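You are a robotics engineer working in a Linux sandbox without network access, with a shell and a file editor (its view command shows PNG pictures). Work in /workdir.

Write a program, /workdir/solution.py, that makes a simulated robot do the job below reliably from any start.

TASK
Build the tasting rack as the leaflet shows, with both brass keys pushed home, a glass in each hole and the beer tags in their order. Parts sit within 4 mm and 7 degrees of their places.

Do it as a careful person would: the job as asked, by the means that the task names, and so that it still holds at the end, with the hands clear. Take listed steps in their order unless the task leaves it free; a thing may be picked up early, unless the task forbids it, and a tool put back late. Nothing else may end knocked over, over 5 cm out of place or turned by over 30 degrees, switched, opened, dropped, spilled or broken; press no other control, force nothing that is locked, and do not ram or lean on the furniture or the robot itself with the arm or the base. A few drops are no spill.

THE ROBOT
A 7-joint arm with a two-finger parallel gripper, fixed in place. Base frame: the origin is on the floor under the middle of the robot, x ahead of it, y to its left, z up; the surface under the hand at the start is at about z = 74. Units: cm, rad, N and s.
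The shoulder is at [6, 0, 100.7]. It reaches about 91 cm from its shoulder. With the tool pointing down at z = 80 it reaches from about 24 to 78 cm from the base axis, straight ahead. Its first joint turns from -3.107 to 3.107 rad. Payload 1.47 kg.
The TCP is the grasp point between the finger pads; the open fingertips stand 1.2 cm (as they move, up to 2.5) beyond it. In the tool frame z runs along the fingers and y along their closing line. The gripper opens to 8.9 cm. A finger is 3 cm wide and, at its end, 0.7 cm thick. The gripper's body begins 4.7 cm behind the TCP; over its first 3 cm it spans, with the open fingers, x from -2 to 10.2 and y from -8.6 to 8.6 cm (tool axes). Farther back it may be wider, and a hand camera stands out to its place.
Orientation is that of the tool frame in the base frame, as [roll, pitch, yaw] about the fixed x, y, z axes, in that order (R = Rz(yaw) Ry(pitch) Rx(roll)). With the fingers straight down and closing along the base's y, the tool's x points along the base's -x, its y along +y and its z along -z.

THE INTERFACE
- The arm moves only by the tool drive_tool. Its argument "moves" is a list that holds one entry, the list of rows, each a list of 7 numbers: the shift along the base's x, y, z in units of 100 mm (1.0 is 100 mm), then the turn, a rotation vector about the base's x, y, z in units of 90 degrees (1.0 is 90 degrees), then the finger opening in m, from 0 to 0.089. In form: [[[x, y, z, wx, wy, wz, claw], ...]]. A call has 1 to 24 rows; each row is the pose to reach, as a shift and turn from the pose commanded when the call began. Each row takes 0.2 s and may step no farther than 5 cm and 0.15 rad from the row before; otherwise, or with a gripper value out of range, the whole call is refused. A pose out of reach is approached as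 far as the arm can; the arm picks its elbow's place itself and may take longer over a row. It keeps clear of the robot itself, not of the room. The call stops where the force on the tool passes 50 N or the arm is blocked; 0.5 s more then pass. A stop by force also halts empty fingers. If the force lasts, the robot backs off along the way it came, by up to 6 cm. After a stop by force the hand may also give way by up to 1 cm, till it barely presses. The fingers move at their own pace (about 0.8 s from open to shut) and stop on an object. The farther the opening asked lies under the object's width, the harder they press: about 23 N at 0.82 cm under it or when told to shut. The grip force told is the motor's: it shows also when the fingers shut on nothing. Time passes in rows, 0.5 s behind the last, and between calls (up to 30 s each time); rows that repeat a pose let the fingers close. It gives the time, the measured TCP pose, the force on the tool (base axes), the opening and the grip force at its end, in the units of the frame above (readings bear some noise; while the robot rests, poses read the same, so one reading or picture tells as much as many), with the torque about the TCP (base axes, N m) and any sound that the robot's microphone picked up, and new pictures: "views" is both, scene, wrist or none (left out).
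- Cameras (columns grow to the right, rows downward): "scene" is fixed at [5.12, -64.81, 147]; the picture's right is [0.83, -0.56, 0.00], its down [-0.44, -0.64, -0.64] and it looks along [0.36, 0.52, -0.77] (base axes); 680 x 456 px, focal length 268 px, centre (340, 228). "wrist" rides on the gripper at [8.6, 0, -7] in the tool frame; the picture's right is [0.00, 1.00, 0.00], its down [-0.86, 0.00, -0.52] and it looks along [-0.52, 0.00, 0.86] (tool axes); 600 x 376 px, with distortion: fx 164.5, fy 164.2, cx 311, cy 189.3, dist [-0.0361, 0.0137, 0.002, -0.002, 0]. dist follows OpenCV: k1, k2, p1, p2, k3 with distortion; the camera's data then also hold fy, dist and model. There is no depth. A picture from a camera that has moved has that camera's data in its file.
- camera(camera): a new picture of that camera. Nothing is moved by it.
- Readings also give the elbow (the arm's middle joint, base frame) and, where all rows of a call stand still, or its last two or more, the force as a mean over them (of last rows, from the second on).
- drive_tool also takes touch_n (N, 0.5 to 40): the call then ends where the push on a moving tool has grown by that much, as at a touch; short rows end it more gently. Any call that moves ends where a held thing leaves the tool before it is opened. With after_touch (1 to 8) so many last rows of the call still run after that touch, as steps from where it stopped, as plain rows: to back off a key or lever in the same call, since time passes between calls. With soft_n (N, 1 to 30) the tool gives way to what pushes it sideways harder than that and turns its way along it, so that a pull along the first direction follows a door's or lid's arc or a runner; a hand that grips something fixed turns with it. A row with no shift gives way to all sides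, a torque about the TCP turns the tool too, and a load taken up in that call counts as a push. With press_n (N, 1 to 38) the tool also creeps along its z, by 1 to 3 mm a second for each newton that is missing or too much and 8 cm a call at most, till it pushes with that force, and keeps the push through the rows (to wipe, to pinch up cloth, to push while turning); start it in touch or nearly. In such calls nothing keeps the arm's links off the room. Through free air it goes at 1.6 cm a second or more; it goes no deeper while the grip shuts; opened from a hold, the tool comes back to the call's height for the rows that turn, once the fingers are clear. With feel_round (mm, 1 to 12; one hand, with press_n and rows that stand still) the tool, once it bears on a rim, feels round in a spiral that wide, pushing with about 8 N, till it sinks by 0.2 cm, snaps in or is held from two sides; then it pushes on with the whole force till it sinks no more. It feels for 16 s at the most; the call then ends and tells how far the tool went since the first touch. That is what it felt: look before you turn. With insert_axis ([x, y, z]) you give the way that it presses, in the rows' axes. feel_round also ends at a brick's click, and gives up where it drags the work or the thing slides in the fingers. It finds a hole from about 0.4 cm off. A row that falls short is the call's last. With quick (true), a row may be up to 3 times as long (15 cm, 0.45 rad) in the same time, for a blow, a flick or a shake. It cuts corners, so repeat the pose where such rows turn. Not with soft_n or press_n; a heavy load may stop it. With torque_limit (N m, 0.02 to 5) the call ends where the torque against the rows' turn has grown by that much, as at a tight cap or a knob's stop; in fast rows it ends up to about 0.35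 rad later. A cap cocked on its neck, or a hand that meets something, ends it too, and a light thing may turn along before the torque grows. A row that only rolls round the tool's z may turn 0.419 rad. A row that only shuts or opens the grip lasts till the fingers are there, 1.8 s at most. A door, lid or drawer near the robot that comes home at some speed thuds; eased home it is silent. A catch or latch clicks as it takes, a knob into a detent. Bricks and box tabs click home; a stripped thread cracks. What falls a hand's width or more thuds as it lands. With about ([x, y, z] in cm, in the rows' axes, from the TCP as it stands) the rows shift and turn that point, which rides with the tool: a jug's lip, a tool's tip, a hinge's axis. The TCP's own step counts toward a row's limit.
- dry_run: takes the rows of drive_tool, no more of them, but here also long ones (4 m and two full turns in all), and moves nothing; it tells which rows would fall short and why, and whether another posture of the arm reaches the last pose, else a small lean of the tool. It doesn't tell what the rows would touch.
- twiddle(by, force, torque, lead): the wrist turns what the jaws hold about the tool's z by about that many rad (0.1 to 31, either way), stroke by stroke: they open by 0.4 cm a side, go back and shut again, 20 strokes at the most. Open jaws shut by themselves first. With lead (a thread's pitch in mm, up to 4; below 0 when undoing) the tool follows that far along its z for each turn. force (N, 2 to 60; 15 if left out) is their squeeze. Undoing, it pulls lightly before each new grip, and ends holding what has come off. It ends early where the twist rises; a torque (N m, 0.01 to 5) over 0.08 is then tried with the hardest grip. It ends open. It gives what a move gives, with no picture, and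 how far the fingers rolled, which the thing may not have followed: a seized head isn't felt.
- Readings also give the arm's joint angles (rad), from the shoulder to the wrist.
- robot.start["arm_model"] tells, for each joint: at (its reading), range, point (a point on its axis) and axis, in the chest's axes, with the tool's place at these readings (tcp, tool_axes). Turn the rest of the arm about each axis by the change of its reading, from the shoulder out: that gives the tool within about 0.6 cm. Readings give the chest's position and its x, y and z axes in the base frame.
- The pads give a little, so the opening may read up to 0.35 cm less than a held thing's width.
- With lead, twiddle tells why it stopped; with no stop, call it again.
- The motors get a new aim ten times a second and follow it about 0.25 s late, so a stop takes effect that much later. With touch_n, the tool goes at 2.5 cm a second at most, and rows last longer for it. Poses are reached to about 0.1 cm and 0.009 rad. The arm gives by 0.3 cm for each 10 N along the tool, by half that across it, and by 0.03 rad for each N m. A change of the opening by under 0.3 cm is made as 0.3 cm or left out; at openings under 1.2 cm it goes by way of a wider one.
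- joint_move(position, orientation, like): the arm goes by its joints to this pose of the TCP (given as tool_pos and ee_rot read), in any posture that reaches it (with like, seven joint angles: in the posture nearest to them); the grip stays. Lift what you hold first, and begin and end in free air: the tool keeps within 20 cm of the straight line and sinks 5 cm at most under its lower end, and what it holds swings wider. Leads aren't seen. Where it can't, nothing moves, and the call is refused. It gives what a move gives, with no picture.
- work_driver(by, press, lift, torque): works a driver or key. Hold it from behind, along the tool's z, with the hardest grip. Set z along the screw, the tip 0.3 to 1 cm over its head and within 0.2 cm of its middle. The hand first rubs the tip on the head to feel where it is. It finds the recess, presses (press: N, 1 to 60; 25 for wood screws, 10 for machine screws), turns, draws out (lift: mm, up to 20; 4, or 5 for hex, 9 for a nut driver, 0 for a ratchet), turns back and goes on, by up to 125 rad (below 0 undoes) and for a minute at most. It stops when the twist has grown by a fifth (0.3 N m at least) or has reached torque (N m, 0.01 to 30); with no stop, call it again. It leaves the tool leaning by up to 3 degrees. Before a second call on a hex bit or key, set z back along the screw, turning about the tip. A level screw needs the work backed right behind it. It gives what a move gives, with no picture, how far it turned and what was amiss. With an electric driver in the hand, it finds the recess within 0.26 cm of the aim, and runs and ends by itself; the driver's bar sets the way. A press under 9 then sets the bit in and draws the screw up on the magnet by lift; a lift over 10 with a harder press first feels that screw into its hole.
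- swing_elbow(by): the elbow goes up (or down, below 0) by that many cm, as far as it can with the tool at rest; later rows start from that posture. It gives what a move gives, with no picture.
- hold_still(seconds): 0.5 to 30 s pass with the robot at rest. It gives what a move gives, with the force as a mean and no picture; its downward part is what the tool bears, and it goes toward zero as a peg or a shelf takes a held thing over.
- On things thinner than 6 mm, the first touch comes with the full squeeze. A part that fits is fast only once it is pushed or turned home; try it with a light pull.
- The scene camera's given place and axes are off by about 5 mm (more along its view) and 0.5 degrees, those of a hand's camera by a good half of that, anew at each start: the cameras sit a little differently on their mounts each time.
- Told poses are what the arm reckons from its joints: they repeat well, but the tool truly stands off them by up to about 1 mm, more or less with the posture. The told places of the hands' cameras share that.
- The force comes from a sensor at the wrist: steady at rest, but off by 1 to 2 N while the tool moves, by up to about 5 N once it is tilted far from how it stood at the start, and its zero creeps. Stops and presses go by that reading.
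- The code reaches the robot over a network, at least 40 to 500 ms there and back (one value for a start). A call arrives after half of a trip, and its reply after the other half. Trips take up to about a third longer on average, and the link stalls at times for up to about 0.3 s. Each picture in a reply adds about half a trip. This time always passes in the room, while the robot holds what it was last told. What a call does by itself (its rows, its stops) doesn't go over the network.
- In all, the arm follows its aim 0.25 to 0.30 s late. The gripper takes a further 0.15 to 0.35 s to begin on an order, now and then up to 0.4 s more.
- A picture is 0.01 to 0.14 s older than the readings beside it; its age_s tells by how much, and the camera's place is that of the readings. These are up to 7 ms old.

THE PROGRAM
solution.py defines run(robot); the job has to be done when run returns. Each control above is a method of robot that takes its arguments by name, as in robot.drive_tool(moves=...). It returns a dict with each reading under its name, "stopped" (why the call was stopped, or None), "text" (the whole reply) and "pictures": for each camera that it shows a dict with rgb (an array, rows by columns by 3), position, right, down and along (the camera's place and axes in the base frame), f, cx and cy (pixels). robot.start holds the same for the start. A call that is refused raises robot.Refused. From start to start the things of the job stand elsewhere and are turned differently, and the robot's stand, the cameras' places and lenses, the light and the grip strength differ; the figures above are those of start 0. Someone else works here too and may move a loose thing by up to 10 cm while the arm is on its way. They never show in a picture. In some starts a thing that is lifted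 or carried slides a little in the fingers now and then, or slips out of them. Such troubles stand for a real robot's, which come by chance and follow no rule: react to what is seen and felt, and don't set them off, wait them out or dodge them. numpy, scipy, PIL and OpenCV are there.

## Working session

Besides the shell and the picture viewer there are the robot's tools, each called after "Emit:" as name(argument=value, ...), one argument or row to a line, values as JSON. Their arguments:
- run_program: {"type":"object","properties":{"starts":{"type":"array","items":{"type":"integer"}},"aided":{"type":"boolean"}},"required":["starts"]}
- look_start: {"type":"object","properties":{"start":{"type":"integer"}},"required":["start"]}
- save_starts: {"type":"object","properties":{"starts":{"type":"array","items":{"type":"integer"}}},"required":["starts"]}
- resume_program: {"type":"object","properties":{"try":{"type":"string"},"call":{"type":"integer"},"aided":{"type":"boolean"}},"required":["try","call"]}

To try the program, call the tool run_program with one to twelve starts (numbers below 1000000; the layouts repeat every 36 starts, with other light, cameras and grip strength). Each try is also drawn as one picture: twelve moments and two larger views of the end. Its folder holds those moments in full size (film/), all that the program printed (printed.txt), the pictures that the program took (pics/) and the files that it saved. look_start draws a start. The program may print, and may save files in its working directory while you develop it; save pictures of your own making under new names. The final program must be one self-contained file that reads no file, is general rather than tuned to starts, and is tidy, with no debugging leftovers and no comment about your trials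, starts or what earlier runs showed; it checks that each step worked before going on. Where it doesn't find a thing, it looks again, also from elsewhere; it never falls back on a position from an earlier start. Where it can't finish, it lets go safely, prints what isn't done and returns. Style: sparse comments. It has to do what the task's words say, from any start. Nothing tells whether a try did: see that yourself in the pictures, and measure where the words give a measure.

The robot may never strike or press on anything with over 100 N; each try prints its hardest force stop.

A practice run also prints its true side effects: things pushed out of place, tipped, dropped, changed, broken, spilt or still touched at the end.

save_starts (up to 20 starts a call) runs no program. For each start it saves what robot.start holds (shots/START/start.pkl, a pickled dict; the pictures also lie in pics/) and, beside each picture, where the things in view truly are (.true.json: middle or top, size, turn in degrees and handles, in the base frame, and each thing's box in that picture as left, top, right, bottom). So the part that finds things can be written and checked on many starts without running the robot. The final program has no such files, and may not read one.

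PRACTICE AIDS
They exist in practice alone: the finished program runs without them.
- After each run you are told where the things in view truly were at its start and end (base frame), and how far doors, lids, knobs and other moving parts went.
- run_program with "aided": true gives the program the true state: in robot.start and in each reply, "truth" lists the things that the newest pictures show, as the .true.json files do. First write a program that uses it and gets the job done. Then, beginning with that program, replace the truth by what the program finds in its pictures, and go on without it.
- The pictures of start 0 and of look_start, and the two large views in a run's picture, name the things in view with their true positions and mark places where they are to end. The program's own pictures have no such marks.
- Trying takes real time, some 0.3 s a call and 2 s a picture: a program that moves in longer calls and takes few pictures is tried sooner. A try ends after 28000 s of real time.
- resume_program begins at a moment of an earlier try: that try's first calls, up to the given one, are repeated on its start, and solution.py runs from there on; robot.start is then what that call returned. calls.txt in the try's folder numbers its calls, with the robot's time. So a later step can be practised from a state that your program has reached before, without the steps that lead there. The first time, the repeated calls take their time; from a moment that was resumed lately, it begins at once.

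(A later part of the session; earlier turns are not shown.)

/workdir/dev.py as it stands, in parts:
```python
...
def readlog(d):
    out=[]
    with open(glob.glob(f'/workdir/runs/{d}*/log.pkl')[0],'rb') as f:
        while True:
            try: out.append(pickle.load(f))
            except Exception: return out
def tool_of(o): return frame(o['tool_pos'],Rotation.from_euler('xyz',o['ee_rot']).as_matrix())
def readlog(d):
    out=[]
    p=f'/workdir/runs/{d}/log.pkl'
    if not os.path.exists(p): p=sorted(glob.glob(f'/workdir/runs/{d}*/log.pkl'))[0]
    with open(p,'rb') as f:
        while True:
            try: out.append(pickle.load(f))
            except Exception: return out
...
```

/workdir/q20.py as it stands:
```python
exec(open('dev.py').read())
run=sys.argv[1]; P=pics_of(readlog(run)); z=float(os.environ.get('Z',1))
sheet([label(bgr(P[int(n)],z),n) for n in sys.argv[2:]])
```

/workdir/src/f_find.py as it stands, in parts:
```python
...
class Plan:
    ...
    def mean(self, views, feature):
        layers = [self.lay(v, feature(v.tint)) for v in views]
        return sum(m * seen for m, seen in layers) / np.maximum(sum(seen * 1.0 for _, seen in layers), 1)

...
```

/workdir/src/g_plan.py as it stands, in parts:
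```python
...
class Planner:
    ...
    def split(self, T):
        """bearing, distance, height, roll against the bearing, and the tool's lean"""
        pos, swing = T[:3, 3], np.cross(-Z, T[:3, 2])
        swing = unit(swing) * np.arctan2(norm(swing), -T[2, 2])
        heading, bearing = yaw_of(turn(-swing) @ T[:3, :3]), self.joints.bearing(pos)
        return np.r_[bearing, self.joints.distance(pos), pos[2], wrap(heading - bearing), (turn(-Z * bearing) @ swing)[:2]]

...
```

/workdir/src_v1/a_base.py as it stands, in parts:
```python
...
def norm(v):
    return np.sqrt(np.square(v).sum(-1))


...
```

Emit:
run_program(
  starts=[14,17,19,20,22,25,26,27,28,29,30,31],
  aided=true,
)

```text
start 14: the program ran to its end; ended at 818 s after 353 calls; force stops 0; side effects: none; picture: runs/017_start14/film.png
truly, at the start (base frame, cm): flight paddle middle [50.9, -15.6, 75.1], turned -89.0 degrees; rack leg middle [53.4, 22.6, 78.9], turned -69.0 degrees; brass key middle [28.2, -31.0, 74.9], turned -148.0 degrees; rack leg middle [62.8, 26.1, 78.9], turned -69.0 degrees; brass key middle [41.2, -41.3, 74.9], turned 25.0 degrees; glass deck middle [38.5, -15.7, 74.6], turned 85.0 degrees; flight glass middle [38.1, -48.6, 78.8], turned 131.0 degrees; pilsner tag middle [64.5, 19.3, 76.6], turned -69.0 degrees; flight glass middle [46.3, -68.0, 78.8], turned -167.0 degrees; wheat tag middle [52.7, 14.8, 76.6], turned -69.0 degrees; flight glass middle [77.6, -45.7, 78.8], turned -116.0 degrees; pale ale tag middle [68.4, 20.8, 76.6], turned -69.0 degrees; flight glass middle [53.3, -47.5, 78.8], turned 74.0 degrees; amber tag middle [56.6, 16.3, 76.6], turned -69.0 degrees; flight glass middle [62.0, -39.1, 78.8], turned -95.0 degrees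; stout tag middle [60.6, 17.8, 76.6], turned -69.0 degrees
truly, at the end (base frame, cm): flight paddle middle [50.9, -15.6, 75.0], turned -89.0 degrees; rack leg middle [53.1, -29.7, 79.4], turned -89.0 degrees; brass key middle [53.1, -30.0, 82.0], turned -89.0 degrees; rack leg middle [52.8, 5.1, 79.4], turned -89.0 degrees; brass key middle [52.8, 5.3, 82.0], turned 91.0 degrees; glass deck middle [53.0, -12.3, 80.5], turned -89.0 degrees; flight glass middle [53.1, -24.7, 80.9], turned 179.0 degrees; pilsner tag middle [46.4, 0.1, 77.0], turned -89.0 degrees; flight glass middle [52.9, -6.2, 80.9], turned 179.0 degrees; wheat tag middle [46.5, -6.2, 77.0], turned -90.0 degrees; flight glass middle [52.8, 0.1, 80.9], turned -146.0 degrees; pale ale tag middle [46.5, -12.4, 77.0], turned -89.0 degrees; flight glass middle [53.1, -18.4, 80.9], turned 40.0 degrees; amber tag middle [46.6, -18.6, 77.0], turned -89.0 degrees; flight glass middle [52.9, -12.3, 80.9], turned -141.0 degrees; stout tag middle [46.7, -24.7, 77.0], turned -89.0 degrees
Trouble: the glass slipped out of the fingers
Trouble: the glass did not stay as it was put
Trouble: the glass did not stay as it was put

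start 17: the program ran to its end; ended at 677 s after 292 calls; force stops 0; side effects: none; picture: runs/017_start17/film.png
truly, at the start (base frame, cm): flight paddle middle [38.5, -38.5, 75.1], turned -125.0 degrees; rack leg middle [64.5, -1.4, 78.9], turned -118.0 degrees; brass key middle [14.7, -58.4, 74.9], turned -73.0 degrees; rack leg middle [73.3, -6.1, 78.9], turned -118.0 degrees; brass key middle [3.2, -45.5, 74.9], turned -130.0 degrees; glass deck middle [25.8, -23.3, 74.6], turned -144.0 degrees; flight glass middle [1.6, -56.7, 78.8], turned -127.0 degrees; pilsner tag middle [69.3, -11.9, 76.6], turned -118.0 degrees; flight glass middle [4.3, -36.2, 78.8], turned 46.0 degrees; wheat tag middle [58.2, -5.9, 76.6], turned -118.0 degrees; flight glass middle [8.5, -49.4, 78.8], turned -30.0 degrees; pale ale tag middle [72.9, -13.9, 76.6], turned -118.0 degrees; flight glass middle [23.2, -73.4, 78.8], turned 11.0 degrees; amber tag middle [61.9, -7.9, 76.6], turned -118.0 degrees; flight glass middle [19.3, -64.2, 78.8], turned 149.0 degrees; stout tag middle [65.6, -9.9, 76.6], turned -118.0 degrees
truly, at the end (base frame, cm): flight paddle middle [38.5, -38.5, 75.0], turned -125.0 degrees; rack leg middle [32.1, -51.2, 79.4], turned -125.0 degrees; brass key middle [31.9, -51.4, 82.0], turned -125.0 degrees; rack leg middle [52.0, -22.6, 79.4], turned -125.0 degrees; brass key middle [52.2, -22.4, 82.0], turned 55.0 degrees; glass deck middle [42.1, -36.9, 80.5], turned 55.0 degrees; flight glass middle [42.1, -36.9, 80.9], turned -147.0 degrees; pilsner tag middle [43.9, -23.1, 77.0], turned -125.0 degrees; flight glass middle [35.0, -47.2, 80.9], turned 26.0 degrees; wheat tag middle [40.3, -28.2, 77.0], turned -125.0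 degrees; flight glass middle [38.5, -42.0, 80.9], turned -49.0 degrees; pale ale tag middle [36.8, -33.3, 77.0], turned -125.0 degrees; flight glass middle [49.3, -26.7, 80.9], turned 111.0 degrees; amber tag middle [33.2, -38.4, 77.0], turned -125.0 degrees; flight glass middle [45.6, -31.8, 80.9], turned 114.0 degrees; stout tag middle [29.7, -43.4, 77.0], turned -124.0 degrees

start 19: the program ran to its end; ended at 543 s after 254 calls; force stops 0; side effects: none; picture: runs/017_start19/film.png
truly, at the start (base frame, cm): flight paddle middle [52.0, 32.8, 75.1], turned -42.0 degrees; rack leg middle [10.0, 44.6, 78.9], turned -40.0 degrees; brass key middle [67.6, 9.1, 74.9], turned 81.0 degrees; rack leg middle [16.5, 52.2, 78.9], turned -40.0 degrees; brass key middle [75.3, 10.2, 74.9], turned -84.0 degrees; glass deck middle [41.2, 21.2, 74.6], turned -37.0 degrees; flight glass middle [60.9, 1.1, 78.8], turned -73.0 degrees; pilsner tag middle [21.3, 47.1, 76.6], turned -40.0 degrees; flight glass middle [78.8, -10.3, 78.8], turned -51.0 degrees; wheat tag middle [13.2, 37.5, 76.6], turned -40.0 degrees; flight glass middle [42.3, 5.0, 78.8], turned 70.0 degrees; pale ale tag middle [24.0, 50.3, 76.6], turned -40.0 degrees; flight glass middle [85.1, 16.1, 78.8], turned 27.0 degrees; amber tag middle [15.9, 40.7, 76.6], turned -40.0 degrees; flight glass middle [55.2, -7.7, 78.8], turned -144.0 degrees; stout tag middle [18.6, 43.9, 76.6], turned -40.0 degrees
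truly, at the end (base frame, cm): flight paddle middle [52.0, 32.8, 75.0], turned -42.0 degrees; rack leg middle [63.8, 25.0, 79.4], turned -42.0 degrees; brass key middle [64.0, 24.8, 82.0], turned -42.0 degrees; rack leg middle [37.9, 48.1, 79.4], turned -42.0 degrees; brass key middle [37.7, 48.3, 82.0], turned 138.0 degrees; glass deck middle [50.8, 36.5, 80.5], turned 138.0 degrees; flight glass middle [50.8, 36.5, 80.9], turned -100.0 degrees; pilsner tag middle [37.3, 40.0, 77.0], turned -42.0 degrees; flight glass middle [46.2, 40.7, 80.9], turned -63.0 degrees; wheat tag middle [41.9, 35.9, 77.0], turned -42.0 degrees; flight glass middle [60.1, 28.3, 80.9], turned 28.0 degrees; pale ale tag middle [46.6, 31.8, 77.0], turned -42.0 degrees; flight glass middle [41.4, 44.9, 80.9], turned 122.0 degrees; amber tag middle [51.2, 27.6, 77.0], turned -41.0 degrees; flight glass middle [55.4, 32.5, 80.9], turned -156.0 degrees; stout tag middle [55.8, 23.5, 77.0], turned -42.0 degrees

start 20: the program ran to its end; ended at 567 s after 270 calls; force stops 0; side effects: none; picture: runs/017_start20/film.png
truly, at the start (base frame, cm): flight paddle middle [47.1, -16.3, 75.1], turned -89.0 degrees; rack leg middle [41.9, 24.4, 78.9], turned -96.0 degrees; brass key middle [35.6, -58.5, 74.9], turned 110.0 degrees; rack leg middle [51.8, 23.4, 78.9], turned -96.0 degrees; brass key middle [37.3, -18.5, 74.9], turned 80.0 degrees; glass deck middle [29.2, -6.9, 74.6], turned -94.0 degrees; flight glass middle [61.9, -44.1, 78.8], turned -99.0 degrees; pilsner tag middle [50.3, 16.6, 76.6], turned -96.0 degrees; flight glass middle [34.8, -41.0, 78.8], turned 115.0 degrees; wheat tag middle [37.8, 17.8, 76.6], turned -96.0 degrees; flight glass middle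 [65.0, -57.1, 78.8], turned 56.0 degrees; pale ale tag middle [54.5, 16.1, 76.6], turned -96.0 degrees; flight glass middle [39.8, -49.1, 78.8], turned -101.0 degrees; amber tag middle [42.0, 17.4, 76.6], turned -96.0 degrees; flight glass middle [47.2, -60.3, 78.8], turned -68.0 degrees; stout tag middle [46.2, 17.0, 76.6], turned -96.0 degrees
truly, at the end (base frame, cm): flight paddle middle [47.2, -16.3, 75.0], turned -89.0 degrees; rack leg middle [49.3, -30.3, 79.4], turned -90.0 degrees; brass key middle [49.0, 4.7, 82.0], turned 91.0 degrees; rack leg middle [49.0, 4.5, 79.4], turned -89.0 degrees; brass key middle [49.3, -30.6, 82.0], turned -90.0 degrees; glass deck middle [49.1, -13.0, 80.5], turned 90.0 degrees; flight glass middle [49.2, -13.0, 80.9], turned -128.0 degrees; pilsner tag middle [42.6, -0.6, 77.0], turned -89.0 degrees; flight glass middle [49.3, -25.3, 80.9], turned 101.0 degrees; wheat tag middle [42.7, -6.8, 77.0], turned -89.0 degrees; flight glass middle [49.1, -0.6, 80.9], turned 56.0 degrees; pale ale tag middle [42.7, -13.0, 77.0], turned -89.0 degrees; flight glass middle [49.2, -19.2, 80.9], turned -115.0 degrees; amber tag middle [42.8, -19.2, 77.0], turned -89.0 degrees; flight glass middle [49.1, -6.8, 80.9], turned -83.0 degrees; stout tag middle [42.9, -25.4, 77.0], turned -89.0 degrees

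start 22: the program ran to its end; ended at 538 s after 285 calls; force stops 0; side effects: none; picture: runs/017_start22/film.png
truly, at the start (base frame, cm): flight paddle middle [56.1, -14.2, 75.1], turned 85.0 degrees; rack leg middle [41.6, 31.5, 78.9], turned -114.0 degrees; brass key middle [28.7, -25.2, 74.9], turned 45.0 degrees; rack leg middle [50.7, 27.4, 78.9], turned -114.0 degrees; brass key middle [29.4, -43.4, 74.9], turned 111.0 degrees; glass deck middle [37.0, -8.8, 74.6], turned 90.0 degrees; flight glass middle [42.0, -34.0, 78.8], turned -42.0 degrees; pilsner tag middle [47.1, 21.4, 76.6], turned -114.0 degrees; flight glass middle [42.1, -49.1, 78.8], turned -100.0 degrees; wheat tag middle [35.6, 26.5, 76.6], turned -114.0 degrees; flight glass middle [60.5, -53.5, 78.8], turned 158.0 degrees; pale ale tag middle [51.0, 19.6, 76.6], turned -114.0 degrees; flight glass middle [36.6, -57.8, 78.8], turned -176.0 degrees; amber tag middle [39.5, 24.8, 76.6], turned -114.0 degrees; flight glass middle [56.6, -43.3, 78.8], turned -59.0 degrees; stout tag middle [43.3, 23.1, 76.6], turned -114.0 degrees
truly, at the end (base frame, cm): flight paddle middle [56.1, -14.2, 75.0], turned 85.0 degrees; rack leg middle [55.3, 0.0, 79.4], turned 85.0 degrees; brass key middle [55.3, 0.2, 82.0], turned 85.0 degrees; rack leg middle [52.4, -34.7, 79.4], turned 85.0 degrees; brass key middle [52.4, -34.9, 82.0], turned -95.0 degrees; glass deck middle [53.9, -17.3, 80.5], turned 85.0 degrees; flight glass middle [54.9, -4.9, 80.9], turned -77.0 degrees; pilsner tag middle [59.2, -30.2, 77.0], turned 85.0 degrees; flight glass middle [54.4, -11.2, 80.9], turned -125.0 degrees; wheat tag middle [59.7, -24.1, 77.0], turned 85.0 degrees; flight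 glass middle [52.9, -29.7, 80.9], turned 138.0 degrees; pale ale tag middle [60.2, -17.8, 77.0], turned 85.0 degrees; flight glass middle [53.9, -17.4, 80.9], turned 165.0 degrees; amber tag middle [60.7, -11.7, 77.0], turned 85.0 degrees; flight glass middle [53.4, -23.6, 80.9], turned -94.0 degrees; stout tag middle [61.3, -5.5, 77.0], turned 85.0 degrees

start 25: the program ran to its end; ended at 674 s after 325 calls; force stops 0; side effects: none; picture: runs/017_start25/film.png
truly, at the start (base frame, cm): flight paddle middle [51.3, 35.3, 75.1], turned 138.0 degrees; rack leg middle [19.6, 65.1, 78.9], turned -66.0 degrees; brass key middle [33.8, 11.9, 74.9], turned 32.0 degrees; rack leg middle [28.7, 69.2, 78.9], turned -66.0 degrees; brass key middle [55.2, 15.9, 74.9], turned -49.0 degrees; glass deck middle [34.2, 28.4, 74.6], turned -47.0 degrees; flight glass middle [68.7, -0.2, 78.8], turned 83.0 degrees; pilsner tag middle [30.8, 62.4, 76.6], turned -66.0 degrees; flight glass middle [73.0, 12.1, 78.8], turned 125.0 degrees; wheat tag middle [19.3, 57.4, 76.6], turned -66.0 degrees; flight glass middle [57.0, 5.4, 78.8], turned -85.0 degrees; pale ale tag middle [34.6, 64.1, 76.6], turned -66.0 degrees; flight glass middle [65.6, -10.0, 78.8], turned -130.0 degrees; amber tag middle [23.1, 59.0, 76.6], turned -66.0 degrees; flight glass middle [79.3, 18.4, 78.8], turned -40.0 degrees; stout tag middle [26.9, 60.7, 76.6], turned -66.0 degrees
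truly, at the end (base frame, cm): flight paddle middle [51.3, 35.3, 75.0], turned 138.0 degrees; rack leg middle [39.5, 43.2, 79.4], turned 138.0 degrees; brass key middle [65.6, 19.8, 82.0], turned -42.0 degrees; rack leg middle [65.4, 20.0, 79.4], turned 138.0 degrees; brass key middle [39.4, 43.4, 82.0], turned 138.0 degrees; glass deck middle [52.5, 31.6, 80.5], turned -42.0 degrees; flight glass middle [52.5, 31.6, 80.9], turned 53.0 degrees; pilsner tag middle [66.0, 28.1, 77.0], turned 138.0 degrees; flight glass middle [57.1, 27.5, 80.9], turned 83.0 degrees; wheat tag middle [61.4, 32.2, 77.0], turned 138.0 degrees; flight glass middle [43.4, 39.9, 80.9], turned -112.0 degrees; pale ale tag middle [56.7, 36.4, 77.0], turned 138.0 degrees; flight glass middle [47.9, 35.8, 80.9], turned -142.0 degrees; amber tag middle [52.2, 40.5, 77.0], turned 138.0 degrees; flight glass middle [61.7, 23.3, 80.9], turned -66.0 degrees; stout tag middle [47.6, 44.6, 77.0], turned 138.0 degrees
Trouble: the key was not gripped properly
Trouble: the key slipped out of the fingers

start 26: the program ran to its end; ended at 517 s after 279 calls; force stops 0; side effects: none; picture: runs/017_start26/film.png
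truly, at the start (base frame, cm): flight paddle middle [52.5, 0.6, 75.1], turned -90.0 degrees; rack leg middle [32.3, 37.0, 78.9], turned -83.0 degrees; brass key middle [40.7, -40.8, 74.9], turned 131.0 degrees; rack leg middle [42.2, 38.3, 78.9], turned -83.0 degrees; brass key middle [40.1, -47.9, 74.9], turned 75.0 degrees; glass deck middle [36.2, 2.7, 74.6], turned 105.0 degrees; flight glass middle [32.4, -22.6, 78.8], turned 1.0 degrees; pilsner tag middle [42.3, 31.2, 76.6], turned -83.0 degrees; flight glass middle [52.7, -51.2, 78.8], turned -179.0 degrees; wheat tag middle [29.8, 29.7, 76.6], turned -83.0 degrees; flight glass middle [51.5, -35.1, 78.8], turned 140.0 degrees; pale ale tag middle [46.4, 31.8, 76.6], turned -83.0 degrees; flight glass middle [30.9, -30.4, 78.8], turned 100.0 degrees; amber tag middle [33.9, 30.2, 76.6], turned -83.0 degrees; flight glass middle [67.6, -21.7, 78.8], turned -25.0 degrees; stout tag middle [38.1, 30.7, 76.6], turned -83.0 degrees
truly, at the end (base frame, cm): flight paddle middle [52.5, 0.6, 75.0], turned -90.0 degrees; rack leg middle [54.5, -13.5, 79.4], turned -90.0 degrees; brass key middle [54.4, -13.8, 82.0], turned -91.0 degrees; rack leg middle [54.6, 21.3, 79.4], turned -90.0 degrees; brass key middle [54.6, 21.5, 82.0], turned 90.0 degrees; glass deck middle [54.5, 3.9, 80.5], turned -90.0 degrees; flight glass middle [54.5, -8.6, 80.9], turned -29.0 degrees; pilsner tag middle [48.2, 16.3, 77.0], turned -90.0 degrees; flight glass middle [54.7, 16.3, 80.9], turned -75.0 degrees; wheat tag middle [48.2, 10.1, 77.0], turned -90.0 degrees; flight glass middle [54.6, 3.8, 80.9], turned -100.0 degrees; pale ale tag middle [48.1, 3.9, 77.0], turned -90.0 degrees; flight glass middle [54.5, -2.3, 80.9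], turned 85.0 degrees; amber tag middle [48.1, -2.3, 77.0], turned -90.0 degrees; flight glass middle [54.5, 10.1, 80.9], turned 65.0 degrees; stout tag middle [48.1, -8.5, 77.0], turned -90.0 degrees

start 27: the program ran to its end; ended at 671 s after 328 calls; force stops 0; side effects: none; picture: runs/017_start27/film.png
truly, at the start (base frame, cm): flight paddle middle [45.0, 37.2, 75.1], turned -46.0 degrees; rack leg middle [10.2, 61.5, 78.9], turned -44.0 degrees; brass key middle [74.2, 29.9, 74.9], turned -124.0 degrees; rack leg middle [17.2, 68.7, 78.9], turned -44.0 degrees; brass key middle [53.9, 3.3, 74.9], turned -144.0 degrees; glass deck middle [32.1, 28.1, 74.6], turned 138.0 degrees; flight glass middle [32.3, 14.7, 78.8], turned -163.0 degrees; pilsner tag middle [21.6, 63.2, 76.6], turned -44.0 degrees; flight glass middle [84.7, 4.0, 78.8], turned 142.0 degrees; wheat tag middle [12.8, 54.2, 76.6], turned -44.0 degrees; flight glass middle [62.0, -9.0, 78.8], turned 149.0 degrees; pale ale tag middle [24.5, 66.2, 76.6], turned -44.0 degrees; flight glass middle [68.1, 20.2, 78.8], turned 74.0 degrees; amber tag middle [15.8, 57.2, 76.6], turned -44.0 degrees; flight glass middle [66.0, 0.2, 78.8], turned -75.0 degrees; stout tag middle [18.7, 60.2, 76.6], turned -44.0 degrees
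truly, at the end (base frame, cm): flight paddle middle [45.0, 37.2, 75.0], turned -46.0 degrees; rack leg middle [56.2, 28.4, 79.4], turned -46.0 degrees; brass key middle [56.4, 28.3, 82.0], turned -46.0 degrees; rack leg middle [32.1, 53.4, 79.4], turned -46.0 degrees; brass key middle [31.9, 53.7, 82.0], turned 134.0 degrees; glass deck middle [44.2, 41.0, 80.5], turned -46.0 degrees; flight glass middle [52.8, 32.1, 80.9], turned 136.0 degrees; pilsner tag middle [31.0, 45.4, 77.0], turned -46.0 degrees; flight glass middle [35.6, 49.9, 80.9], turned -114.0 degrees; wheat tag middle [35.2, 41.0, 77.0], turned -46.0 degrees; flight glass middle [44.1, 40.9, 80.9], turned -77.0 degrees; pale ale tag middle [39.5, 36.5, 77.0], turned -46.0 degrees; flight glass middle [39.8, 45.4, 80.9], turned 178.0 degrees; amber tag middle [43.8, 32.0, 77.0], turned -46.0 degrees; flight glass middle [48.5, 36.5, 80.9], turned -106.0 degrees; stout tag middle [48.2, 27.6, 77.0], turned -46.0 degrees
Trouble: the glass has been moved

start 28: the program ran to its end; ended at 548 s after 265 calls; force stops 0; side effects: none; picture: runs/017_start28/film.png
truly, at the start (base frame, cm): flight paddle middle [43.6, 41.4, 75.1], turned -45.0 degrees; rack leg middle [9.0, 67.0, 78.9], turned -63.0 degrees; brass key middle [28.9, 39.1, 74.9], turned 127.0 degrees; rack leg middle [18.0, 71.5, 78.9], turned -63.0 degrees; brass key middle [52.6, -1.6, 74.9], turned -127.0 degrees; glass deck middle [21.6, 31.6, 74.6], turned 135.0 degrees; flight glass middle [49.4, 17.1, 78.8], turned 119.0 degrees; pilsner tag middle [20.4, 64.8, 76.6], turned -63.0 degrees; flight glass middle [70.1, -5.1, 78.8], turned 66.0 degrees; wheat tag middle [9.1, 59.2, 76.6], turned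 -63.0 degrees; flight glass middle [35.5, 31.0, 78.8], turned 151.0 degrees; pale ale tag middle [24.1, 66.7, 76.6], turned -63.0 degrees; flight glass middle [73.1, 13.9, 78.8], turned -18.0 degrees; amber tag middle [12.9, 61.1, 76.6], turned -63.0 degrees; flight glass middle [59.8, 15.8, 78.8], turned -61.0 degrees; stout tag middle [16.6, 63.0, 76.6], turned -63.0 degrees
truly, at the end (base frame, cm): flight paddle middle [43.6, 41.4, 75.0], turned -45.0 degrees; rack leg middle [54.9, 32.8, 79.4], turned -45.0 degrees; brass key middle [55.1, 32.7, 82.0], turned -45.0 degrees; rack leg middle [30.3, 57.4, 79.4], turned -45.0 degrees; brass key middle [30.1, 57.6, 82.0], turned 135.0 degrees; glass deck middle [42.6, 45.1, 80.5], turned -45.0 degrees; flight glass middle [47.1, 40.8, 80.9], turned 73.0 degrees; pilsner tag middle [29.4, 49.4, 77.0], turned -45.0 degrees; flight glass middle [38.3, 49.6, 80.9], turned -170.0 degrees; wheat tag middle [33.8, 45.0, 77.0], turned -45.0 degrees; flight glass middle [51.4, 36.5, 80.9], turned 76.0 degrees; pale ale tag middle [38.1, 40.6, 77.0], turned -45.0 degrees; flight glass middle [33.9, 54.0, 80.9], turned 73.0 degrees; amber tag middle [42.6, 36.2, 77.0], turned -45.0 degrees; flight glass middle [42.7, 45.1, 80.9], turned 44.0 degrees; stout tag middle [47.0, 31.9, 77.0], turned -45.0 degrees

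start 29: the program ran to its end; ended at 675 s after 354 calls; force stops 0; side effects: none; picture: runs/017_start29/film.png
truly, at the start (base frame, cm): flight paddle middle [43.1, -12.7, 75.1], turned -92.0 degrees; rack leg middle [41.6, 31.1, 78.9], turned -96.0 degrees; brass key middle [29.4, -32.8, 74.9], turned 96.0 degrees; rack leg middle [51.5, 30.0, 78.9], turned -96.0 degrees; brass key middle [59.7, -53.5, 74.9], turned -30.0 degrees; glass deck middle [26.5, 5.2, 74.6], turned -92.0 degrees; flight glass middle [27.9, -25.8, 78.8], turned -81.0 degrees; pilsner tag middle [50.0, 23.1, 76.6], turned -96.0 degrees; flight glass middle [45.1, -63.4, 78.8], turned 1.0 degrees; wheat tag middle [37.4, 24.5, 76.6], turned -96.0 degrees; flight glass middle [47.7, -47.3, 78.8], turned 163.0 degrees; pale ale tag middle [54.1, 22.7, 76.6], turned -96.0 degrees; flight glass middle [63.0, -42.8, 78.8], turned 80.0 degrees; amber tag middle [41.6, 24.1, 76.6], turned -96.0 degrees; flight glass middle [39.8, -54.0, 78.8], turned 78.0 degrees; stout tag middle [45.8, 23.6, 76.6], turned -96.0 degrees
truly, at the end (base frame, cm): flight paddle middle [43.1, -12.7, 75.0], turned -92.0 degrees; rack leg middle [44.6, -26.8, 79.4], turned -92.0 degrees; brass key middle [44.5, -27.1, 82.0], turned -92.0 degrees; rack leg middle [45.9, 7.9, 79.4], turned -92.0 degrees; brass key middle [46.0, 8.2, 82.0], turned 88.0 degrees; glass deck middle [45.2, -9.4, 80.5], turned 88.0 degrees; flight glass middle [44.8, -21.9, 80.9], turned -114.0 degrees; pilsner tag middle [39.3, 3.1, 77.0], turned -92.0 degrees; flight glass middle [45.7, 2.9, 80.9], turned 119.0 degrees; wheat tag middle [39.1, -3.1, 77.0], turned -92.0 degrees; flight glass middle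 [45.0, -15.7, 80.9], turned 131.0 degrees; pale ale tag middle [38.9, -9.2, 77.0], turned -92.0 degrees; flight glass middle [45.5, -3.3, 80.9], turned 33.0 degrees; amber tag middle [38.7, -15.5, 77.0], turned -92.0 degrees; flight glass middle [45.3, -9.4, 80.9], turned 60.0 degrees; stout tag middle [38.4, -21.6, 77.0], turned -92.0 degrees
Trouble: the rack is not where it was

start 30: the program ran to its end; ended at 525 s after 289 calls; force stops 0; side effects: none; picture: runs/017_start30/film.png
truly, at the start (base frame, cm): flight paddle middle [56.8, 0.2, 75.1], turned -92.0 degrees; rack leg middle [44.0, 42.9, 78.9], turned -104.0 degrees; brass key middle [51.2, -43.8, 74.9], turned 65.0 degrees; rack leg middle [53.6, 40.4, 78.9], turned -104.0 degrees; brass key middle [30.1, -9.8, 74.9], turned -101.0 degrees; glass deck middle [40.3, -1.6, 74.6], turned -85.0 degrees; flight glass middle [38.8, -26.0, 78.8], turned -178.0 degrees; pilsner tag middle [51.1, 33.8, 76.6], turned -104.0 degrees; flight glass middle [73.5, -35.3, 78.8], turned 168.0 degrees; wheat tag middle [38.9, 37.0, 76.6], turned -104.0 degrees; flight glass middle [43.3, -38.2, 78.8], turned 165.0 degrees; pale ale tag middle [55.2, 32.8, 76.6], turned -104.0 degrees; flight glass middle [32.1, -43.1, 78.8], turned 12.0 degrees; amber tag middle [43.0, 35.9, 76.6], turned -104.0 degrees; flight glass middle [70.2, -25.4, 78.8], turned 167.0 degrees; stout tag middle [47.1, 34.9, 76.6], turned -104.0 degrees
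truly, at the end (base frame, cm): flight paddle middle [56.8, 0.2, 75.0], turned -92.0 degrees; rack leg middle [58.4, -14.0, 79.4], turned -92.0 degrees; brass key middle [58.4, -14.2, 82.0], turned -92.0 degrees; rack leg middle [59.5, 20.8, 79.4], turned -92.0 degrees; brass key middle [59.6, 21.0, 82.0], turned 88.0 degrees; glass deck middle [59.0, 3.4, 80.5], turned 88.0 degrees; flight glass middle [58.5, -9.1, 80.9], turned 151.0 degrees; pilsner tag middle [53.0, 16.0, 77.0], turned -92.0 degrees; flight glass middle [59.4, 15.8, 80.9], turned -104.0 degrees; wheat tag middle [52.8, 9.8, 77.0], turned -91.0 degrees; flight glass middle [59.0, 3.4, 80.9], turned -76.0 degrees; pale ale tag middle [52.6, 3.6, 77.0], turned -92.0 degrees; flight glass middle [58.8, -2.8, 80.9], turned -4.0 degrees; amber tag middle [52.4, -2.6, 77.0], turned -92.0 degrees; flight glass middle [59.2, 9.7, 80.9], turned -104.0 degrees; stout tag middle [52.2, -8.8, 77.0], turned -92.0 degrees

start 31: the program ran to its end; ended at 996 s after 464 calls; force stops 0; side effects: none; picture: runs/017_start31/film.png
truly, at the start (base frame, cm): flight paddle middle [55.1, -4.7, 75.1], turned -95.0 degrees; rack leg middle [50.2, 33.9, 78.9], turned -99.0 degrees; brass key middle [52.0, -31.7, 74.9], turned 139.0 degrees; rack leg middle [60.1, 32.3, 78.9], turned -99.0 degrees; brass key middle [39.6, -39.8, 74.9], turned 179.0 degrees; glass deck middle [41.7, -4.1, 74.6], turned -89.0 degrees; flight glass middle [34.6, -31.6, 78.8], turned 12.0 degrees; pilsner tag middle [58.3, 25.6, 76.6], turned -99.0 degrees; flight glass middle [36.9, -46.4, 78.8], turned 66.0 degrees; wheat tag middle [45.8, 27.5, 76.6], turned -99.0 degrees; flight glass middle [31.5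, -11.7, 78.8], turned -112.0 degrees; pale ale tag middle [62.4, 24.9, 76.6], turned -99.0 degrees; flight glass middle [59.6, -44.5, 78.8], turned 168.0 degrees; amber tag middle [50.0, 26.8, 76.6], turned -99.0 degrees; flight glass middle [61.7, -34.2, 78.8], turned -148.0 degrees; stout tag middle [54.1, 26.2, 76.6], turned -99.0 degrees
truly, at the end (base frame, cm): flight paddle middle [55.1, -4.7, 75.0], turned -95.0 degrees; rack leg middle [55.8, -18.9, 79.4], turned -95.0 degrees; brass key middle [55.7, -19.1, 82.0], turned -95.0 degrees; rack leg middle [59.1, 15.7, 79.4], turned -96.0 degrees; brass key middle [59.1, 16.0, 82.0], turned 84.0 degrees; glass deck middle [57.5, -1.6, 80.5], turned -96.0 degrees; flight glass middle [56.9, -7.9, 80.9], turned -24.0 degrees; pilsner tag middle [52.2, 11.4, 77.0], turned -96.0 degrees; flight glass middle [57.5, -1.6, 80.9], turned -164.0 degrees; wheat tag middle [51.6, 5.2, 77.0], turned -95.0 degrees; flight glass middle [56.2, -13.8, 80.9], turned -111.0 degrees; pale ale tag middle [51.1, -0.9, 77.0], turned -95.0 degrees; flight glass middle [58.7, 10.7, 80.9], turned -88.0 degrees; amber tag middle [50.5, -7.1, 77.0], turned -95.0 degrees; flight glass middle [58.0, 4.6, 80.9], turned -48.0 degrees; stout tag middle [49.9, -13.3, 77.0], turned -95.0 degrees
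Trouble: the deck slipped out of the fingers
Trouble: the key slipped out of the fingers
Trouble: the glass slipped out of the fingers
Trouble: the glass did not stay as it was put
```

```bash
cd /workdir
export OMP_NUM_THREADS=1; python3 verdict.py 017 & python3 q3.py 017 | cut -c1-220; wait; grep -h 'confirm .*tag' -B1 runs/017*/notes.txt | grep ' fit ' | awk '{print $(NF-1), $NF, $3}' | sort -n | head -8 | tr '\n' ';'; grep -h 'confirm .*tag' runs/017*/notes.txt | awk '{print $(NF-1), $NF}' | sort -n | tail -4 | tr '\n' ';'
```

```text
017_start14 worst 0.28 OK t=817
017_start17 worst 0.19 OK t=677
017_start19 worst 0.30 OK t=542
017_start20 worst 0.18 OK t=566
017_start22 worst 0.17 OK t=538
017_start25 worst 0.21 OK t=674
017_start26 worst 0.21 OK t=516
017_start27 worst 0.13 OK t=671
017_start28 worst 0.14 OK t=548
017_start29 worst 0.18 OK t=675
017_start30 worst 0.16 OK t=525
017_start31 worst 0.25 OK t=995
runs/017_start14
    25 slide rack leg [-0.  -0.   0.3] tilt 0 after 5.4s
    258 SLIP flight glass stopped in row 4: after 5.2s from [ 38. -49.  84.] tool [ 33. -52. 100.] -> [30.9, -56.3, 76.3] tilt 86 None
    312 slide flight glass [-0.  -0.1  0. ] tilt 16 after 7.9s
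    313 slide flight glass [-0.  0.  0.] tilt 1 after 9.6s
runs/017_start17
runs/017_start19
runs/017_start20
    50 slide glass deck [0. 0. 0.] tilt 10 after 8.0s
    51 slide glass deck [-0.  -0.1 -0.1] tilt 0 after 10.6s
runs/017_start22
    69 slide brass key [-0.  -0.1  0.2] tilt 4 after 7.4s
    92 slide brass key [-0.   0.   0.2] tilt 3 after 6.1s
    164 slide pale ale tag [ 0.2 -0.1  0.3] tilt 0 after 10.1s
    259 slide flight glass [-0.1 -0.1  1.6] tilt 0 after 1.8s
runs/017_start25
    132 SLIP brass key stopped in row 13 after 5.5s from [45. 15. 77.] tool [41. 23. 89.] -> [40.9, 21.6, 75.1] tilt 5 None
    177 slide pilsner tag [ 0.  -0.1  0.2] tilt 0 after 9.6s
runs/017_start26
runs/017_start27
runs/017_start28
    56 slide glass deck [-0.2 -0.2  0.6] tilt 0 after 7.9s
    72 slide brass key [-0.1 -0.   0.1] tilt 4 after 8.0s
    98 slide brass key [-0.2 -0.2  0.1] tilt 0 after 10.3s
    180 slide stout tag [-0.1  0.   0.3] tilt 0 after 7.2s
runs/017_start29
    79 slide rack leg touch [-0.  -0.   0.2] tilt 1 after 12.3s
    89 slide glass deck [-0. -0.  0.] tilt 10 after 7.5s
    90 slide glass deck [-0.   0.1  0. ] tilt 0 after 9.2s
    160 slide brass key [ 0.1  0.1 -0. ] tilt 9 after 8.3s
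    161 slide brass key [-0. -0.  0.] tilt 0 after 12.0s
runs/017_start30
runs/017_start31
0.793 65 wheat;0.8 68 pilsner;0.835 66 pale;0.854 76 pale;0.91 81 stout;0.918 101 pilsner;0.944 84 wheat;0.944 84 wheat;0.092 0.003;0.102 0.002;0.102 0.005;0.11 0.005;Traceback (most recent call last):
  File "/workdir/q3.py", line 24, in <module>
    print(d); [print('   ',x) for x in carry(d[5:])]
                                       ~~~~~^^^^^^^
  File "/workdir/q3.py", line 14, in carry
    w=[x for x in o['truth'] if x['name']==held[0]]; w=min(w,key=lambda t:norm(np.array(t['centre'][:2])-T[:2,3]))
                                           ~~~~^^^
TypeError: 'NoneType' object is not subscriptable
```

```bash
cd /workdir; f(){ grep -v -E '^[0-9]+ (travel|elbow|check|inhand|lift)' runs/$1/notes.txt | awk -v a=$2 -v b=$3 '$1>=a && $1<=b' | awk '{if($2=="fit"){n[$1]++; if(n[$1]>3) next}; print}' | sed 's/np.float64//g' | cut -c1-150; echo; }; grep TROUBLE runs/017_start{14,25,29}/notes.txt; f 017_start29 17 80 | grep -v ' fit ' ; f 017_start25 95 135 | grep -v ' fit '; f 017_start14 255 345 | grep -v ' fit '
```

```text
runs/017_start14/notes.txt:258 TROUBLE the glass slipped out of the fingers stopped in row 4: the held thing left the tool; the commanded pose is now the measured one
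runs/017_start14/notes.txt:287 TROUBLE the glass did not stay as it was put None
runs/017_start14/notes.txt:319 TROUBLE the glass did not stay as it was put None
runs/017_start25/notes.txt:90 TROUBLE the key was not gripped properly None
runs/017_start25/notes.txt:132 TROUBLE the key slipped out of the fingers stopped in row 13: the held thing left the tool; the commanded pose is now the measured one
runs/017_start29/notes.txt:91 TROUBLE the rack is not where it was None
17 calibrate [ 0.122  0.248 -0.065  0.001  0.001 -0.004 -0.011  0.031 -0.009  0.001 -0.072  0.018  0.001] 0.987
17 tags [3 0 4 1 2] [(2.5489453271254323), (0.578209677011513)]
17 loose [0.911 0.901 0.825 0.806 0.739 0.276 0.234 0.234] [0.751 0.732]
17 pick leg [51.59  30.032 75.6  ] 2.907 1.2 [ 0.582 54.601 82.492 -0.696  0.    -0.   ]
22 grip 1.18 [ 0.1 -0.1  0.1] ((0.04615629477876202), (0.001191568093688935))
27 lower [0.024 0.062 1.008] [-0.3 -0.2  0.2] stopped in row 12: the force o
30 lower [ 0.046 -0.008  1.018] [-0.2 -0.1  0.7] stopped in row 10: the force o
30 slid -0.032
36 lower [ 0.072 -0.017  0.982] [-0.4 -0.4  0.7] stopped in row 14: the force o
39 lower [0.012 0.018 0.972] [-0.1  0.1  0.5] stopped in row 5: the force on
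42 lower [0.022 0.049 0.972] [-0.3 -0.2  0.8] stopped in row 5: the force on
45 lower [ 0.036 -0.017  0.972] [0.1 0.1 0.1] stopped in row 6: the force on
48 lower [ 0.028 -0.037  0.972] [-0.2  0.   0.5] stopped in row 5: the force on
51 lower [0.007 0.028 0.972] [ 0.2 -0.1  0.6] stopped in row 5: the force on
54 lower [0.008 0.019 0.962] [-0.2 -0.1  0.1] stopped in row 5: the force on
57 lower [0.028 0.018 0.962] [-0.3 -0.3  0.6] stopped in row 5: the force on
60 lower [-0.054  0.069  0.812] [-0.4  0.2  0.3] stopped in row 6: the force on
63 lower [0.038 0.023 0.962] [-0.2 -0.2  0.6] stopped in row 6: the force on
66 lower [ 0.056  0.044 -0.048] [ 0.3 -0.2  0.9] stopped in row 10: the force o
69 confirm leg True 0.027 0.004
69 pick leg [41.63  31.169 75.594] 2.86 1.2 [ 0.719 47.348 82.486 -0.831  0.    -0.   ]
74 grip 1.18 [ 0.  -0.1  0.3] ((0.058108459404308206), (0.00283166535399405))
79 lower [0.005 0.004 0.247] [-0.7 -0.3  0.5] stopped in row 15: the force o

102 first 1.008
102 locate key 1.008 [53.699 22.109 74.95 ] [-0.  0.  1.]
107 pick key [53.699 22.109 74.   ] 1.555 1.6 [ 0.415 52.943 77.499  0.387  0.     0.   ]
115 grip 1.4 [ 0.  -0.4  0. ] ((0.08025425122765263), (0.0057697073511178325))
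120 lower [0.066 0.009 0.038] [ 0.1 -0.3  0.7] stopped in row 17: the force o
123 pick key [44.041 16.049 74.   ] 1.45 1.4 [ 0.374 41.428 76.846 -1.408 -0.     0.   ]
130 grip 1.4 [ 0.  -0.3 -0.1] ((0.051259316837472514), (0.0022099182018342654))
132 TROUBLE the key slipped out of the fingers stopped in row 13: the held thing left the tool; the commanded pose is now the measured one

256 grip 5.03 [ 0.6 -0.2  0. ] ((0.06526429653286353), (0.003977873808401372))
258 TROUBLE the glass slipped out of the fingers stopped in row 4: the held thing left the tool; the commanded pose is now the measured one
268 first 0.733
268 locate glass 0.764 [ 30.944 -56.296  76.374] [0.988 0.146 0.052]
273 pick glass [ 34.107 -52.768  75.945] 3.509 4.8 [-1.154 61.593 78.017 -1.147 -0.062 -0.028]
278 grip 4.81 [ 0.6 -0.3 -0.1] ((0.061015128955547136), (0.0032437642326162163))
284 lower [ 0.009 -0.042  0.069] [ 1.2 -0.1  0. ] stopped in row 17: the force o
287 TROUBLE the glass did not stay as it was put None
300 first 0.781
300 locate glass 0.781 [ 31.602 -56.145  76.248] [0.003 0.998 0.057]
305 pick glass [ 30.562 -60.768  75.945] 3.133 4.8 [-1.127 60.415 76.695 -0.665 -0.443 -0.564]
310 grip 4.88 [ 0.5 -0.3 -0.9] ((0.073623694871958), (0.002166597371349454))
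316 lower [0.143 0.051 0.056] [ 0.6 -0.6 -0.3] stopped in row 17: the force o
319 rim 0 [0. 0. 0.]
319 TROUBLE the glass did not stay as it was put None
335 pick glass [ 41.16 -53.08  74.  ] 2.912 5.2 [-0.986 63.672 83.731 -0.061  0.     0.   ]
337 rim 0.924667 [-0. -0.  0.]
340 grip 5.03 [ 1.   0.2 -0.2] ((0.07193495237755075), (0.003297617115270293))
```

```bash
cd /workdir; export OMP_NUM_THREADS=1; awk '$1>=17 && $1<=36 || ($1>=88 && $1<=92)' runs/017_start29/notes.txt | grep -E 'fit|inhand|TROUB' | tail -12 | cut -c1-150; python3 show.py 017_start29 22 69 leg,paddle | grep -E 'leg \[|paddle \[' | cut -c1-40,40-120,190-330 | sed 's/stopped in row.*\[.leg/ leg/' | head -14;  awk '$1>=75 && $1<=92' runs/017_start25/notes.txt | grep -v travel | cut -c1-150;  python3 show.py 017_start25 80 90 key | cut -c1-220;  python3 q20.py 017_start29 25 33 91
```

```text
17 fit leaflet [-0.001  0.022 -0.    -0.    -0.     0.001] 0.975 385
17 fit block [ 0.17   0.122  0.     0.     0.    -0.009] 0.855 288
19 fit block [-0.018  0.012 -0.006  0.     0.     0.001] 0.859 481
19 fit leg [-0.016  0.001  0.    -0.    -0.    -0.001] 0.781 100
25 inhand leg [-0.074  0.012 -0.005 -0.001 -0.002  0.   ] 0.699 93
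25 fit paddle [-0.007 -0.054  0.015 -0.     0.     0.   ] 0.882 283
33 inhand leg [-0.083  0.    -0.009  0.    -0.001 -0.   ] 0.707 94
33 fit paddle [ 0.023 -0.022  0.006 -0.    -0.     0.002] 0.811 257
91 inhand deck [-0.019  0.009 -0.028  0.001  0.003  0.001] 0.94 221
91 fit paddle [0. 0. 0. 0. 0. 0.] 0.0 0
91 TROUBLE the rack is not where it was None
23 drive 6  t52 [51.45, 29.99, 86.01] [3.14, 0.005, -0.112] F [0.1, -0.2, -0.1] w 1.18  ['leg [51.5, 30.0, 82.4] y-96 t0
24 drive 13  t55 [45.85, 7.94, 86.64] [-3.14, 0.005, -0.033] F [-0.2, 0.0, 0.1] w 1.18  ['leg [45.9, 7.9, 83.1] y-92 t0'
26 drive 2  t57 [45.91, 7.94, 86.32] [-3.138, -0.002, -0.033] F [0.0, -0.2, 0.0] w 1.18  ['leg [46.0, 8.0, 82.7] y-92 t0
27 drive 16 {'touch_n': 4} t60 [45.95, 7.98, 83.99] [-3.138, -0.002, -0.033] F [-0.3, -0.2, 0.2] w 1.18  leg [46.1, 8.0, 80.4] y-92 t0'] 
28 drive 3  t61 [45.85, 7.94, 85.44] [-3.138, -0.002, -0.033] F [0.1, -0.1, -0.1] w 1.18  ['leg [46.0, 8.0, 81.9] y-92 t
29 drive 1  t62 [45.94, 7.28, 85.4] [-3.138, -0.002, -0.033] F [0.0, -0.1, 0.0] w 1.18  ['leg [46.1, 7.3, 81.8] y-92 t0'
30 drive 15 {'touch_n': 4} t65 [45.95, 7.31, 84.0] [-3.138, -0.002, -0.033] F [-0.2, -0.1, 0.7] w 1.18  leg [46.1, 7.3, 80.4] y-92 t0'] 
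31 drive 2  t66 [45.89, 7.29, 84.57] [-3.138, -0.002, -0.033] F [0.1, -0.1, 0.0] w 1.18  ['leg [46.0, 7.3, 81.0] y-92 t0
32 drive 4  t68 [45.92, 7.91, 86.65] [-3.138, -0.002, -0.033] F [0.1, -0.2, -0.2] w 1.18  ['leg [46.0, 7.9, 83.1] y-92 t
34 drive 2  t69 [46.0, 7.92, 86.32] [3.136, -0.005, -0.033] F [0.2, -0.1, 0.0] w 1.18  ['leg [46.1, 7.9, 82.7] y-92 t1']
36 drive 19 {'touch_n': 4} t74 [46.07, 7.92, 83.99] [3.136, -0.005, -0.033] F [-0.4, -0.4, 0.7] w 1.18  leg [46.1, 7.9, 80.4] y-92 t1'] 
37 drive 2  t75 [45.99, 7.92, 84.49] [3.136, -0.005, -0.033] F [0.0, -0.2, -0.2] w 1.18  ['leg [46.1, 7.9, 80.9] y-92 t1
38 drive 2  t76 [46.1, 7.94, 84.49] [3.136, -0.005, -0.033] F [0.1, -0.1, -0.1] w 1.18  ['leg [46.2, 7.9, 80.9] y-92 t1'
39 drive 10 {'touch_n': 4} t78 [46.13, 7.95, 83.98] [3.136, -0.005, -0.033] F [-0.1, 0.1, 0.5] w 1.18  leg [46.2, 7.9, 80.4] y-92 t1'] 
78 home 0.058 [ 0.2 -1.1  0.1] None
81 fit paddle [ 0.063  0.062 -0.005 -0.     0.    -0.004] 0.895 188
81 fit key [-0.012 -0.064 -0.004  0.001  0.    -0.001] 0.73 46
81 confirm key True 0.065 0.001
81 pick key [55.237 15.991 74.   ] 2.068 1.6 [ 0.295 52.13  77.499  0.771  0.     0.   ]
85 fit key [-0.004 -0.076 -0.    -0.     0.     0.047] 0.921 93
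88 grip 0.0 [-0.2 -0.7  0.5] (np.float64(0.04664506120486788), np.float64(0.005057983332924836))
90 TROUBLE the key was not gripped properly None
80 drive 3  t171 [68.6, 17.03, 88.35] [3.142, 0.007, -0.728] F [-0.4, -0.1, 0.0] w 2.99   
81 cam 
82 drive 17  t176 [55.86, 15.21, 90.01] [-3.141, -0.003, 1.065] F [-0.1, -0.4, 0.1] w 3.89   
83 cam 
84 drive 5  t178 [55.76, 15.16, 82.02] [-3.14, -0.002, 1.065] F [0.1, -0.5, 0.3] w 3.89   
85 cam 
86 drive 1  t180 [55.92, 15.05, 81.48] [3.141, 0.002, 1.119] F [0.0, -0.6, 0.2] w 3.89  ['key [54.6, 18.3, 75.0] y-43 t0'] 
87 drive 8 {'touch_n': 6} t182 [55.86, 15.07, 77.48] [3.141, 0.002, 1.119] F [-0.2, -0.7, 0.5] w 3.89  ['key [53.7, 22.1, 74.9] y-44 t0'] 
88 drive 1  t184 [55.86, 15.07, 77.48] [3.141, 0.002, 1.119] F [-0.2, -0.7, 0.5] w 0.0   
89 drive 1  t185 [55.86, 15.06, 77.49] [3.141, 0.002, 1.119] F [-0.4, -0.6, 0.4] w 3.89   
90 drive 3  t187 [55.91, 15.09, 82.07] [3.14, 0.002, 1.117] F [0.2, -0.5, 0.1] w 3.89   
```

View /workdir/v/a.png

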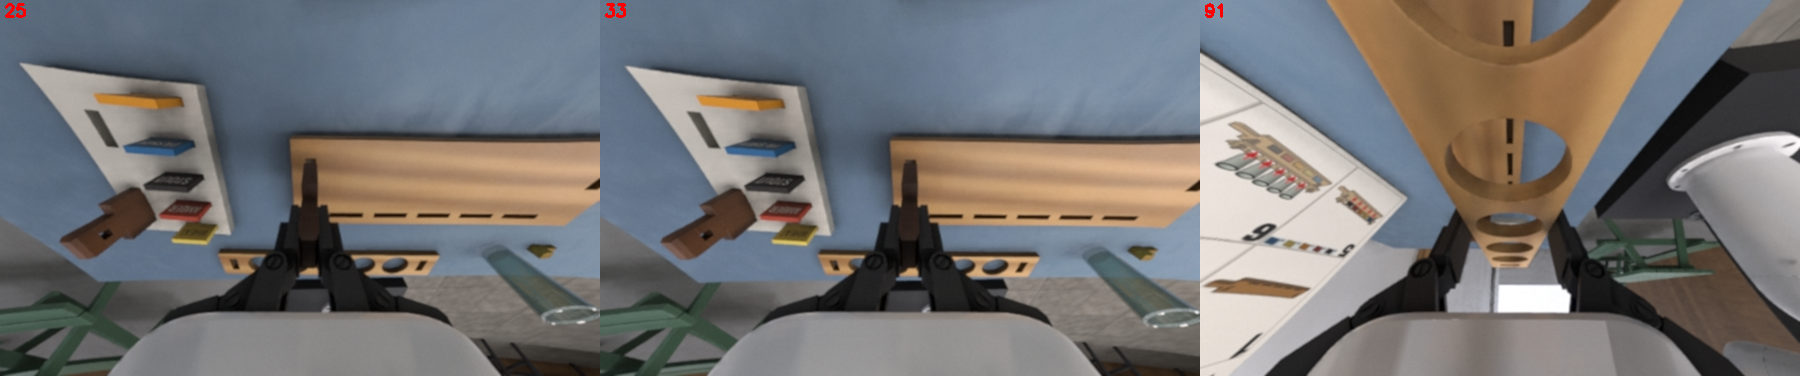

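```bash
cd /workdir; export OMP_NUM_THREADS=1; grep -h -A1 'inhand deck' runs/01[4567]*/notes.txt | grep 'fit paddle' | awk '{print $(NF-1)"/"$NF}' | tr '\n' ' '; echo; for r in runs/017*; do echo -n "$(grep -c ' slid ' $r/notes.txt)/$(grep -c ' lower ' $r/notes.txt) "; done; echo
cat > q23.py <<'E'
exec(open('dev.py').read())
import re
rows=collections.defaultdict(list)
for d in sorted(glob.glob('runs/01[467]*')):
    L={n:o for n,_,_,o,_ in readlog(d[5:])}; first=False
    for line in open(d+'/notes.txt'):
        w=line.split()
        if w[1]=='pick': first=True; lean=np.abs(np.array(re.findall(r'\[(.*?)\]',line)[1].split(),float)[4:]).max(); width=float(line.split(']')[1].split()[1])
        if w[1]=='grip': g=int(w[0])
        if w[1]=='inhand' and first:
            first=False; n=int(w[0]); name=line.split('inhand ')[1].split(' [')[0]; x=np.array(re.findall(r'\[(.*?)\]',line)[0].split(),float)
            kind=name.split()[-1]
            if kind not in('leg','tag') or lean>.02 or width>1.3: continue
            rel=[]
            for m in range(g,n+2):
                o=L[m]
                if 'tool_pos' not in o: continue
                T=tool_of(o); c=[t for t in o['truth'] if name in t['name']]
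                if c:
                    t=min(c,key=lambda t:norm(np.array(t['centre'])-T[:3,3])); rel.append(T[:3,:3].T@(np.array(t['centre'])-T[:3,3]))
            rel=np.array(rel); rows[kind].append(np.r_[rel[:2].mean(0),rel[-2:].mean(0),x[:3]])
for k,r in rows.items():
    r=np.array(r); print(k,len(r)); print(' mean',r.mean(0)); print(' sd  ',r.std(0))
    print(' after-fit',(r[:,3:5]-r[:,6:8]).mean(0),(r[:,3:5]-r[:,6:8]).std(0),'corr',np.corrcoef(r[:,3],r[:,6])[0,1],np.corrcoef(r[:,4],r[:,7])[0,1])
    print(r[norm(r[:,3:]-r[:,:3].mean(0) if 0 else r[:,3:6]-r[:,:3])>.2][:,3:]-np.r_[0,0,r[:,2].mean(),0,0,0])
E
python3 q23.py
```

```text
0.884/38 0.95/38 1.0/38 0.95/38 0.927/38 0.951/39 0.952/40 1.0/39 1.0/39 0.95/38 0.905/38 0.951/39 1.0/41 0.905/38 0.884/38 0.975/39 0.859/85 0.991/214 0.977/211 0.975/39 0.902/37 1.0/40 0.0/0 1.0/38 0.927/38 0.929/39 
1/21 1/21 0/17 0/18 1/22 0/18 3/23 2/28 0/17 3/39 1/24 3/29 
leg 43
 mean [ 0.036  0.006  3.621  0.032 -0.005  3.63  -0.046  0.01  -0.004]
 sd   [0.058 0.05  0.046 0.051 0.05  0.072 0.029 0.014 0.011]
 after-fit [ 0.079 -0.015] [0.05  0.054] corr 0.3001771202256908 -0.16832661256937387
[[ 0.057  0.038  0.279  0.037 -0.025  0.012]
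 [ 0.064  0.064  0.234  0.038 -0.005  0.016]]
tag 88
 mean [ 0.022  0.003  2.324  0.027 -0.002  2.337 -0.018  0.011 -0.002]
 sd   [0.091 0.035 0.066 0.094 0.032 0.115 0.032 0.015 0.009]
 after-fit [ 0.045 -0.014] [0.093 0.035] corr 0.1870407732614466 -0.024464290761904206
[[ 0.054  0.032  0.406  0.095 -0.001  0.012]
 [ 0.076  0.043  0.291  0.009  0.029  0.004]
 [ 0.015 -0.032  0.656 -0.011  0.014  0.002]
 [ 0.     0.001  0.286  0.023  0.013  0.007]]
```

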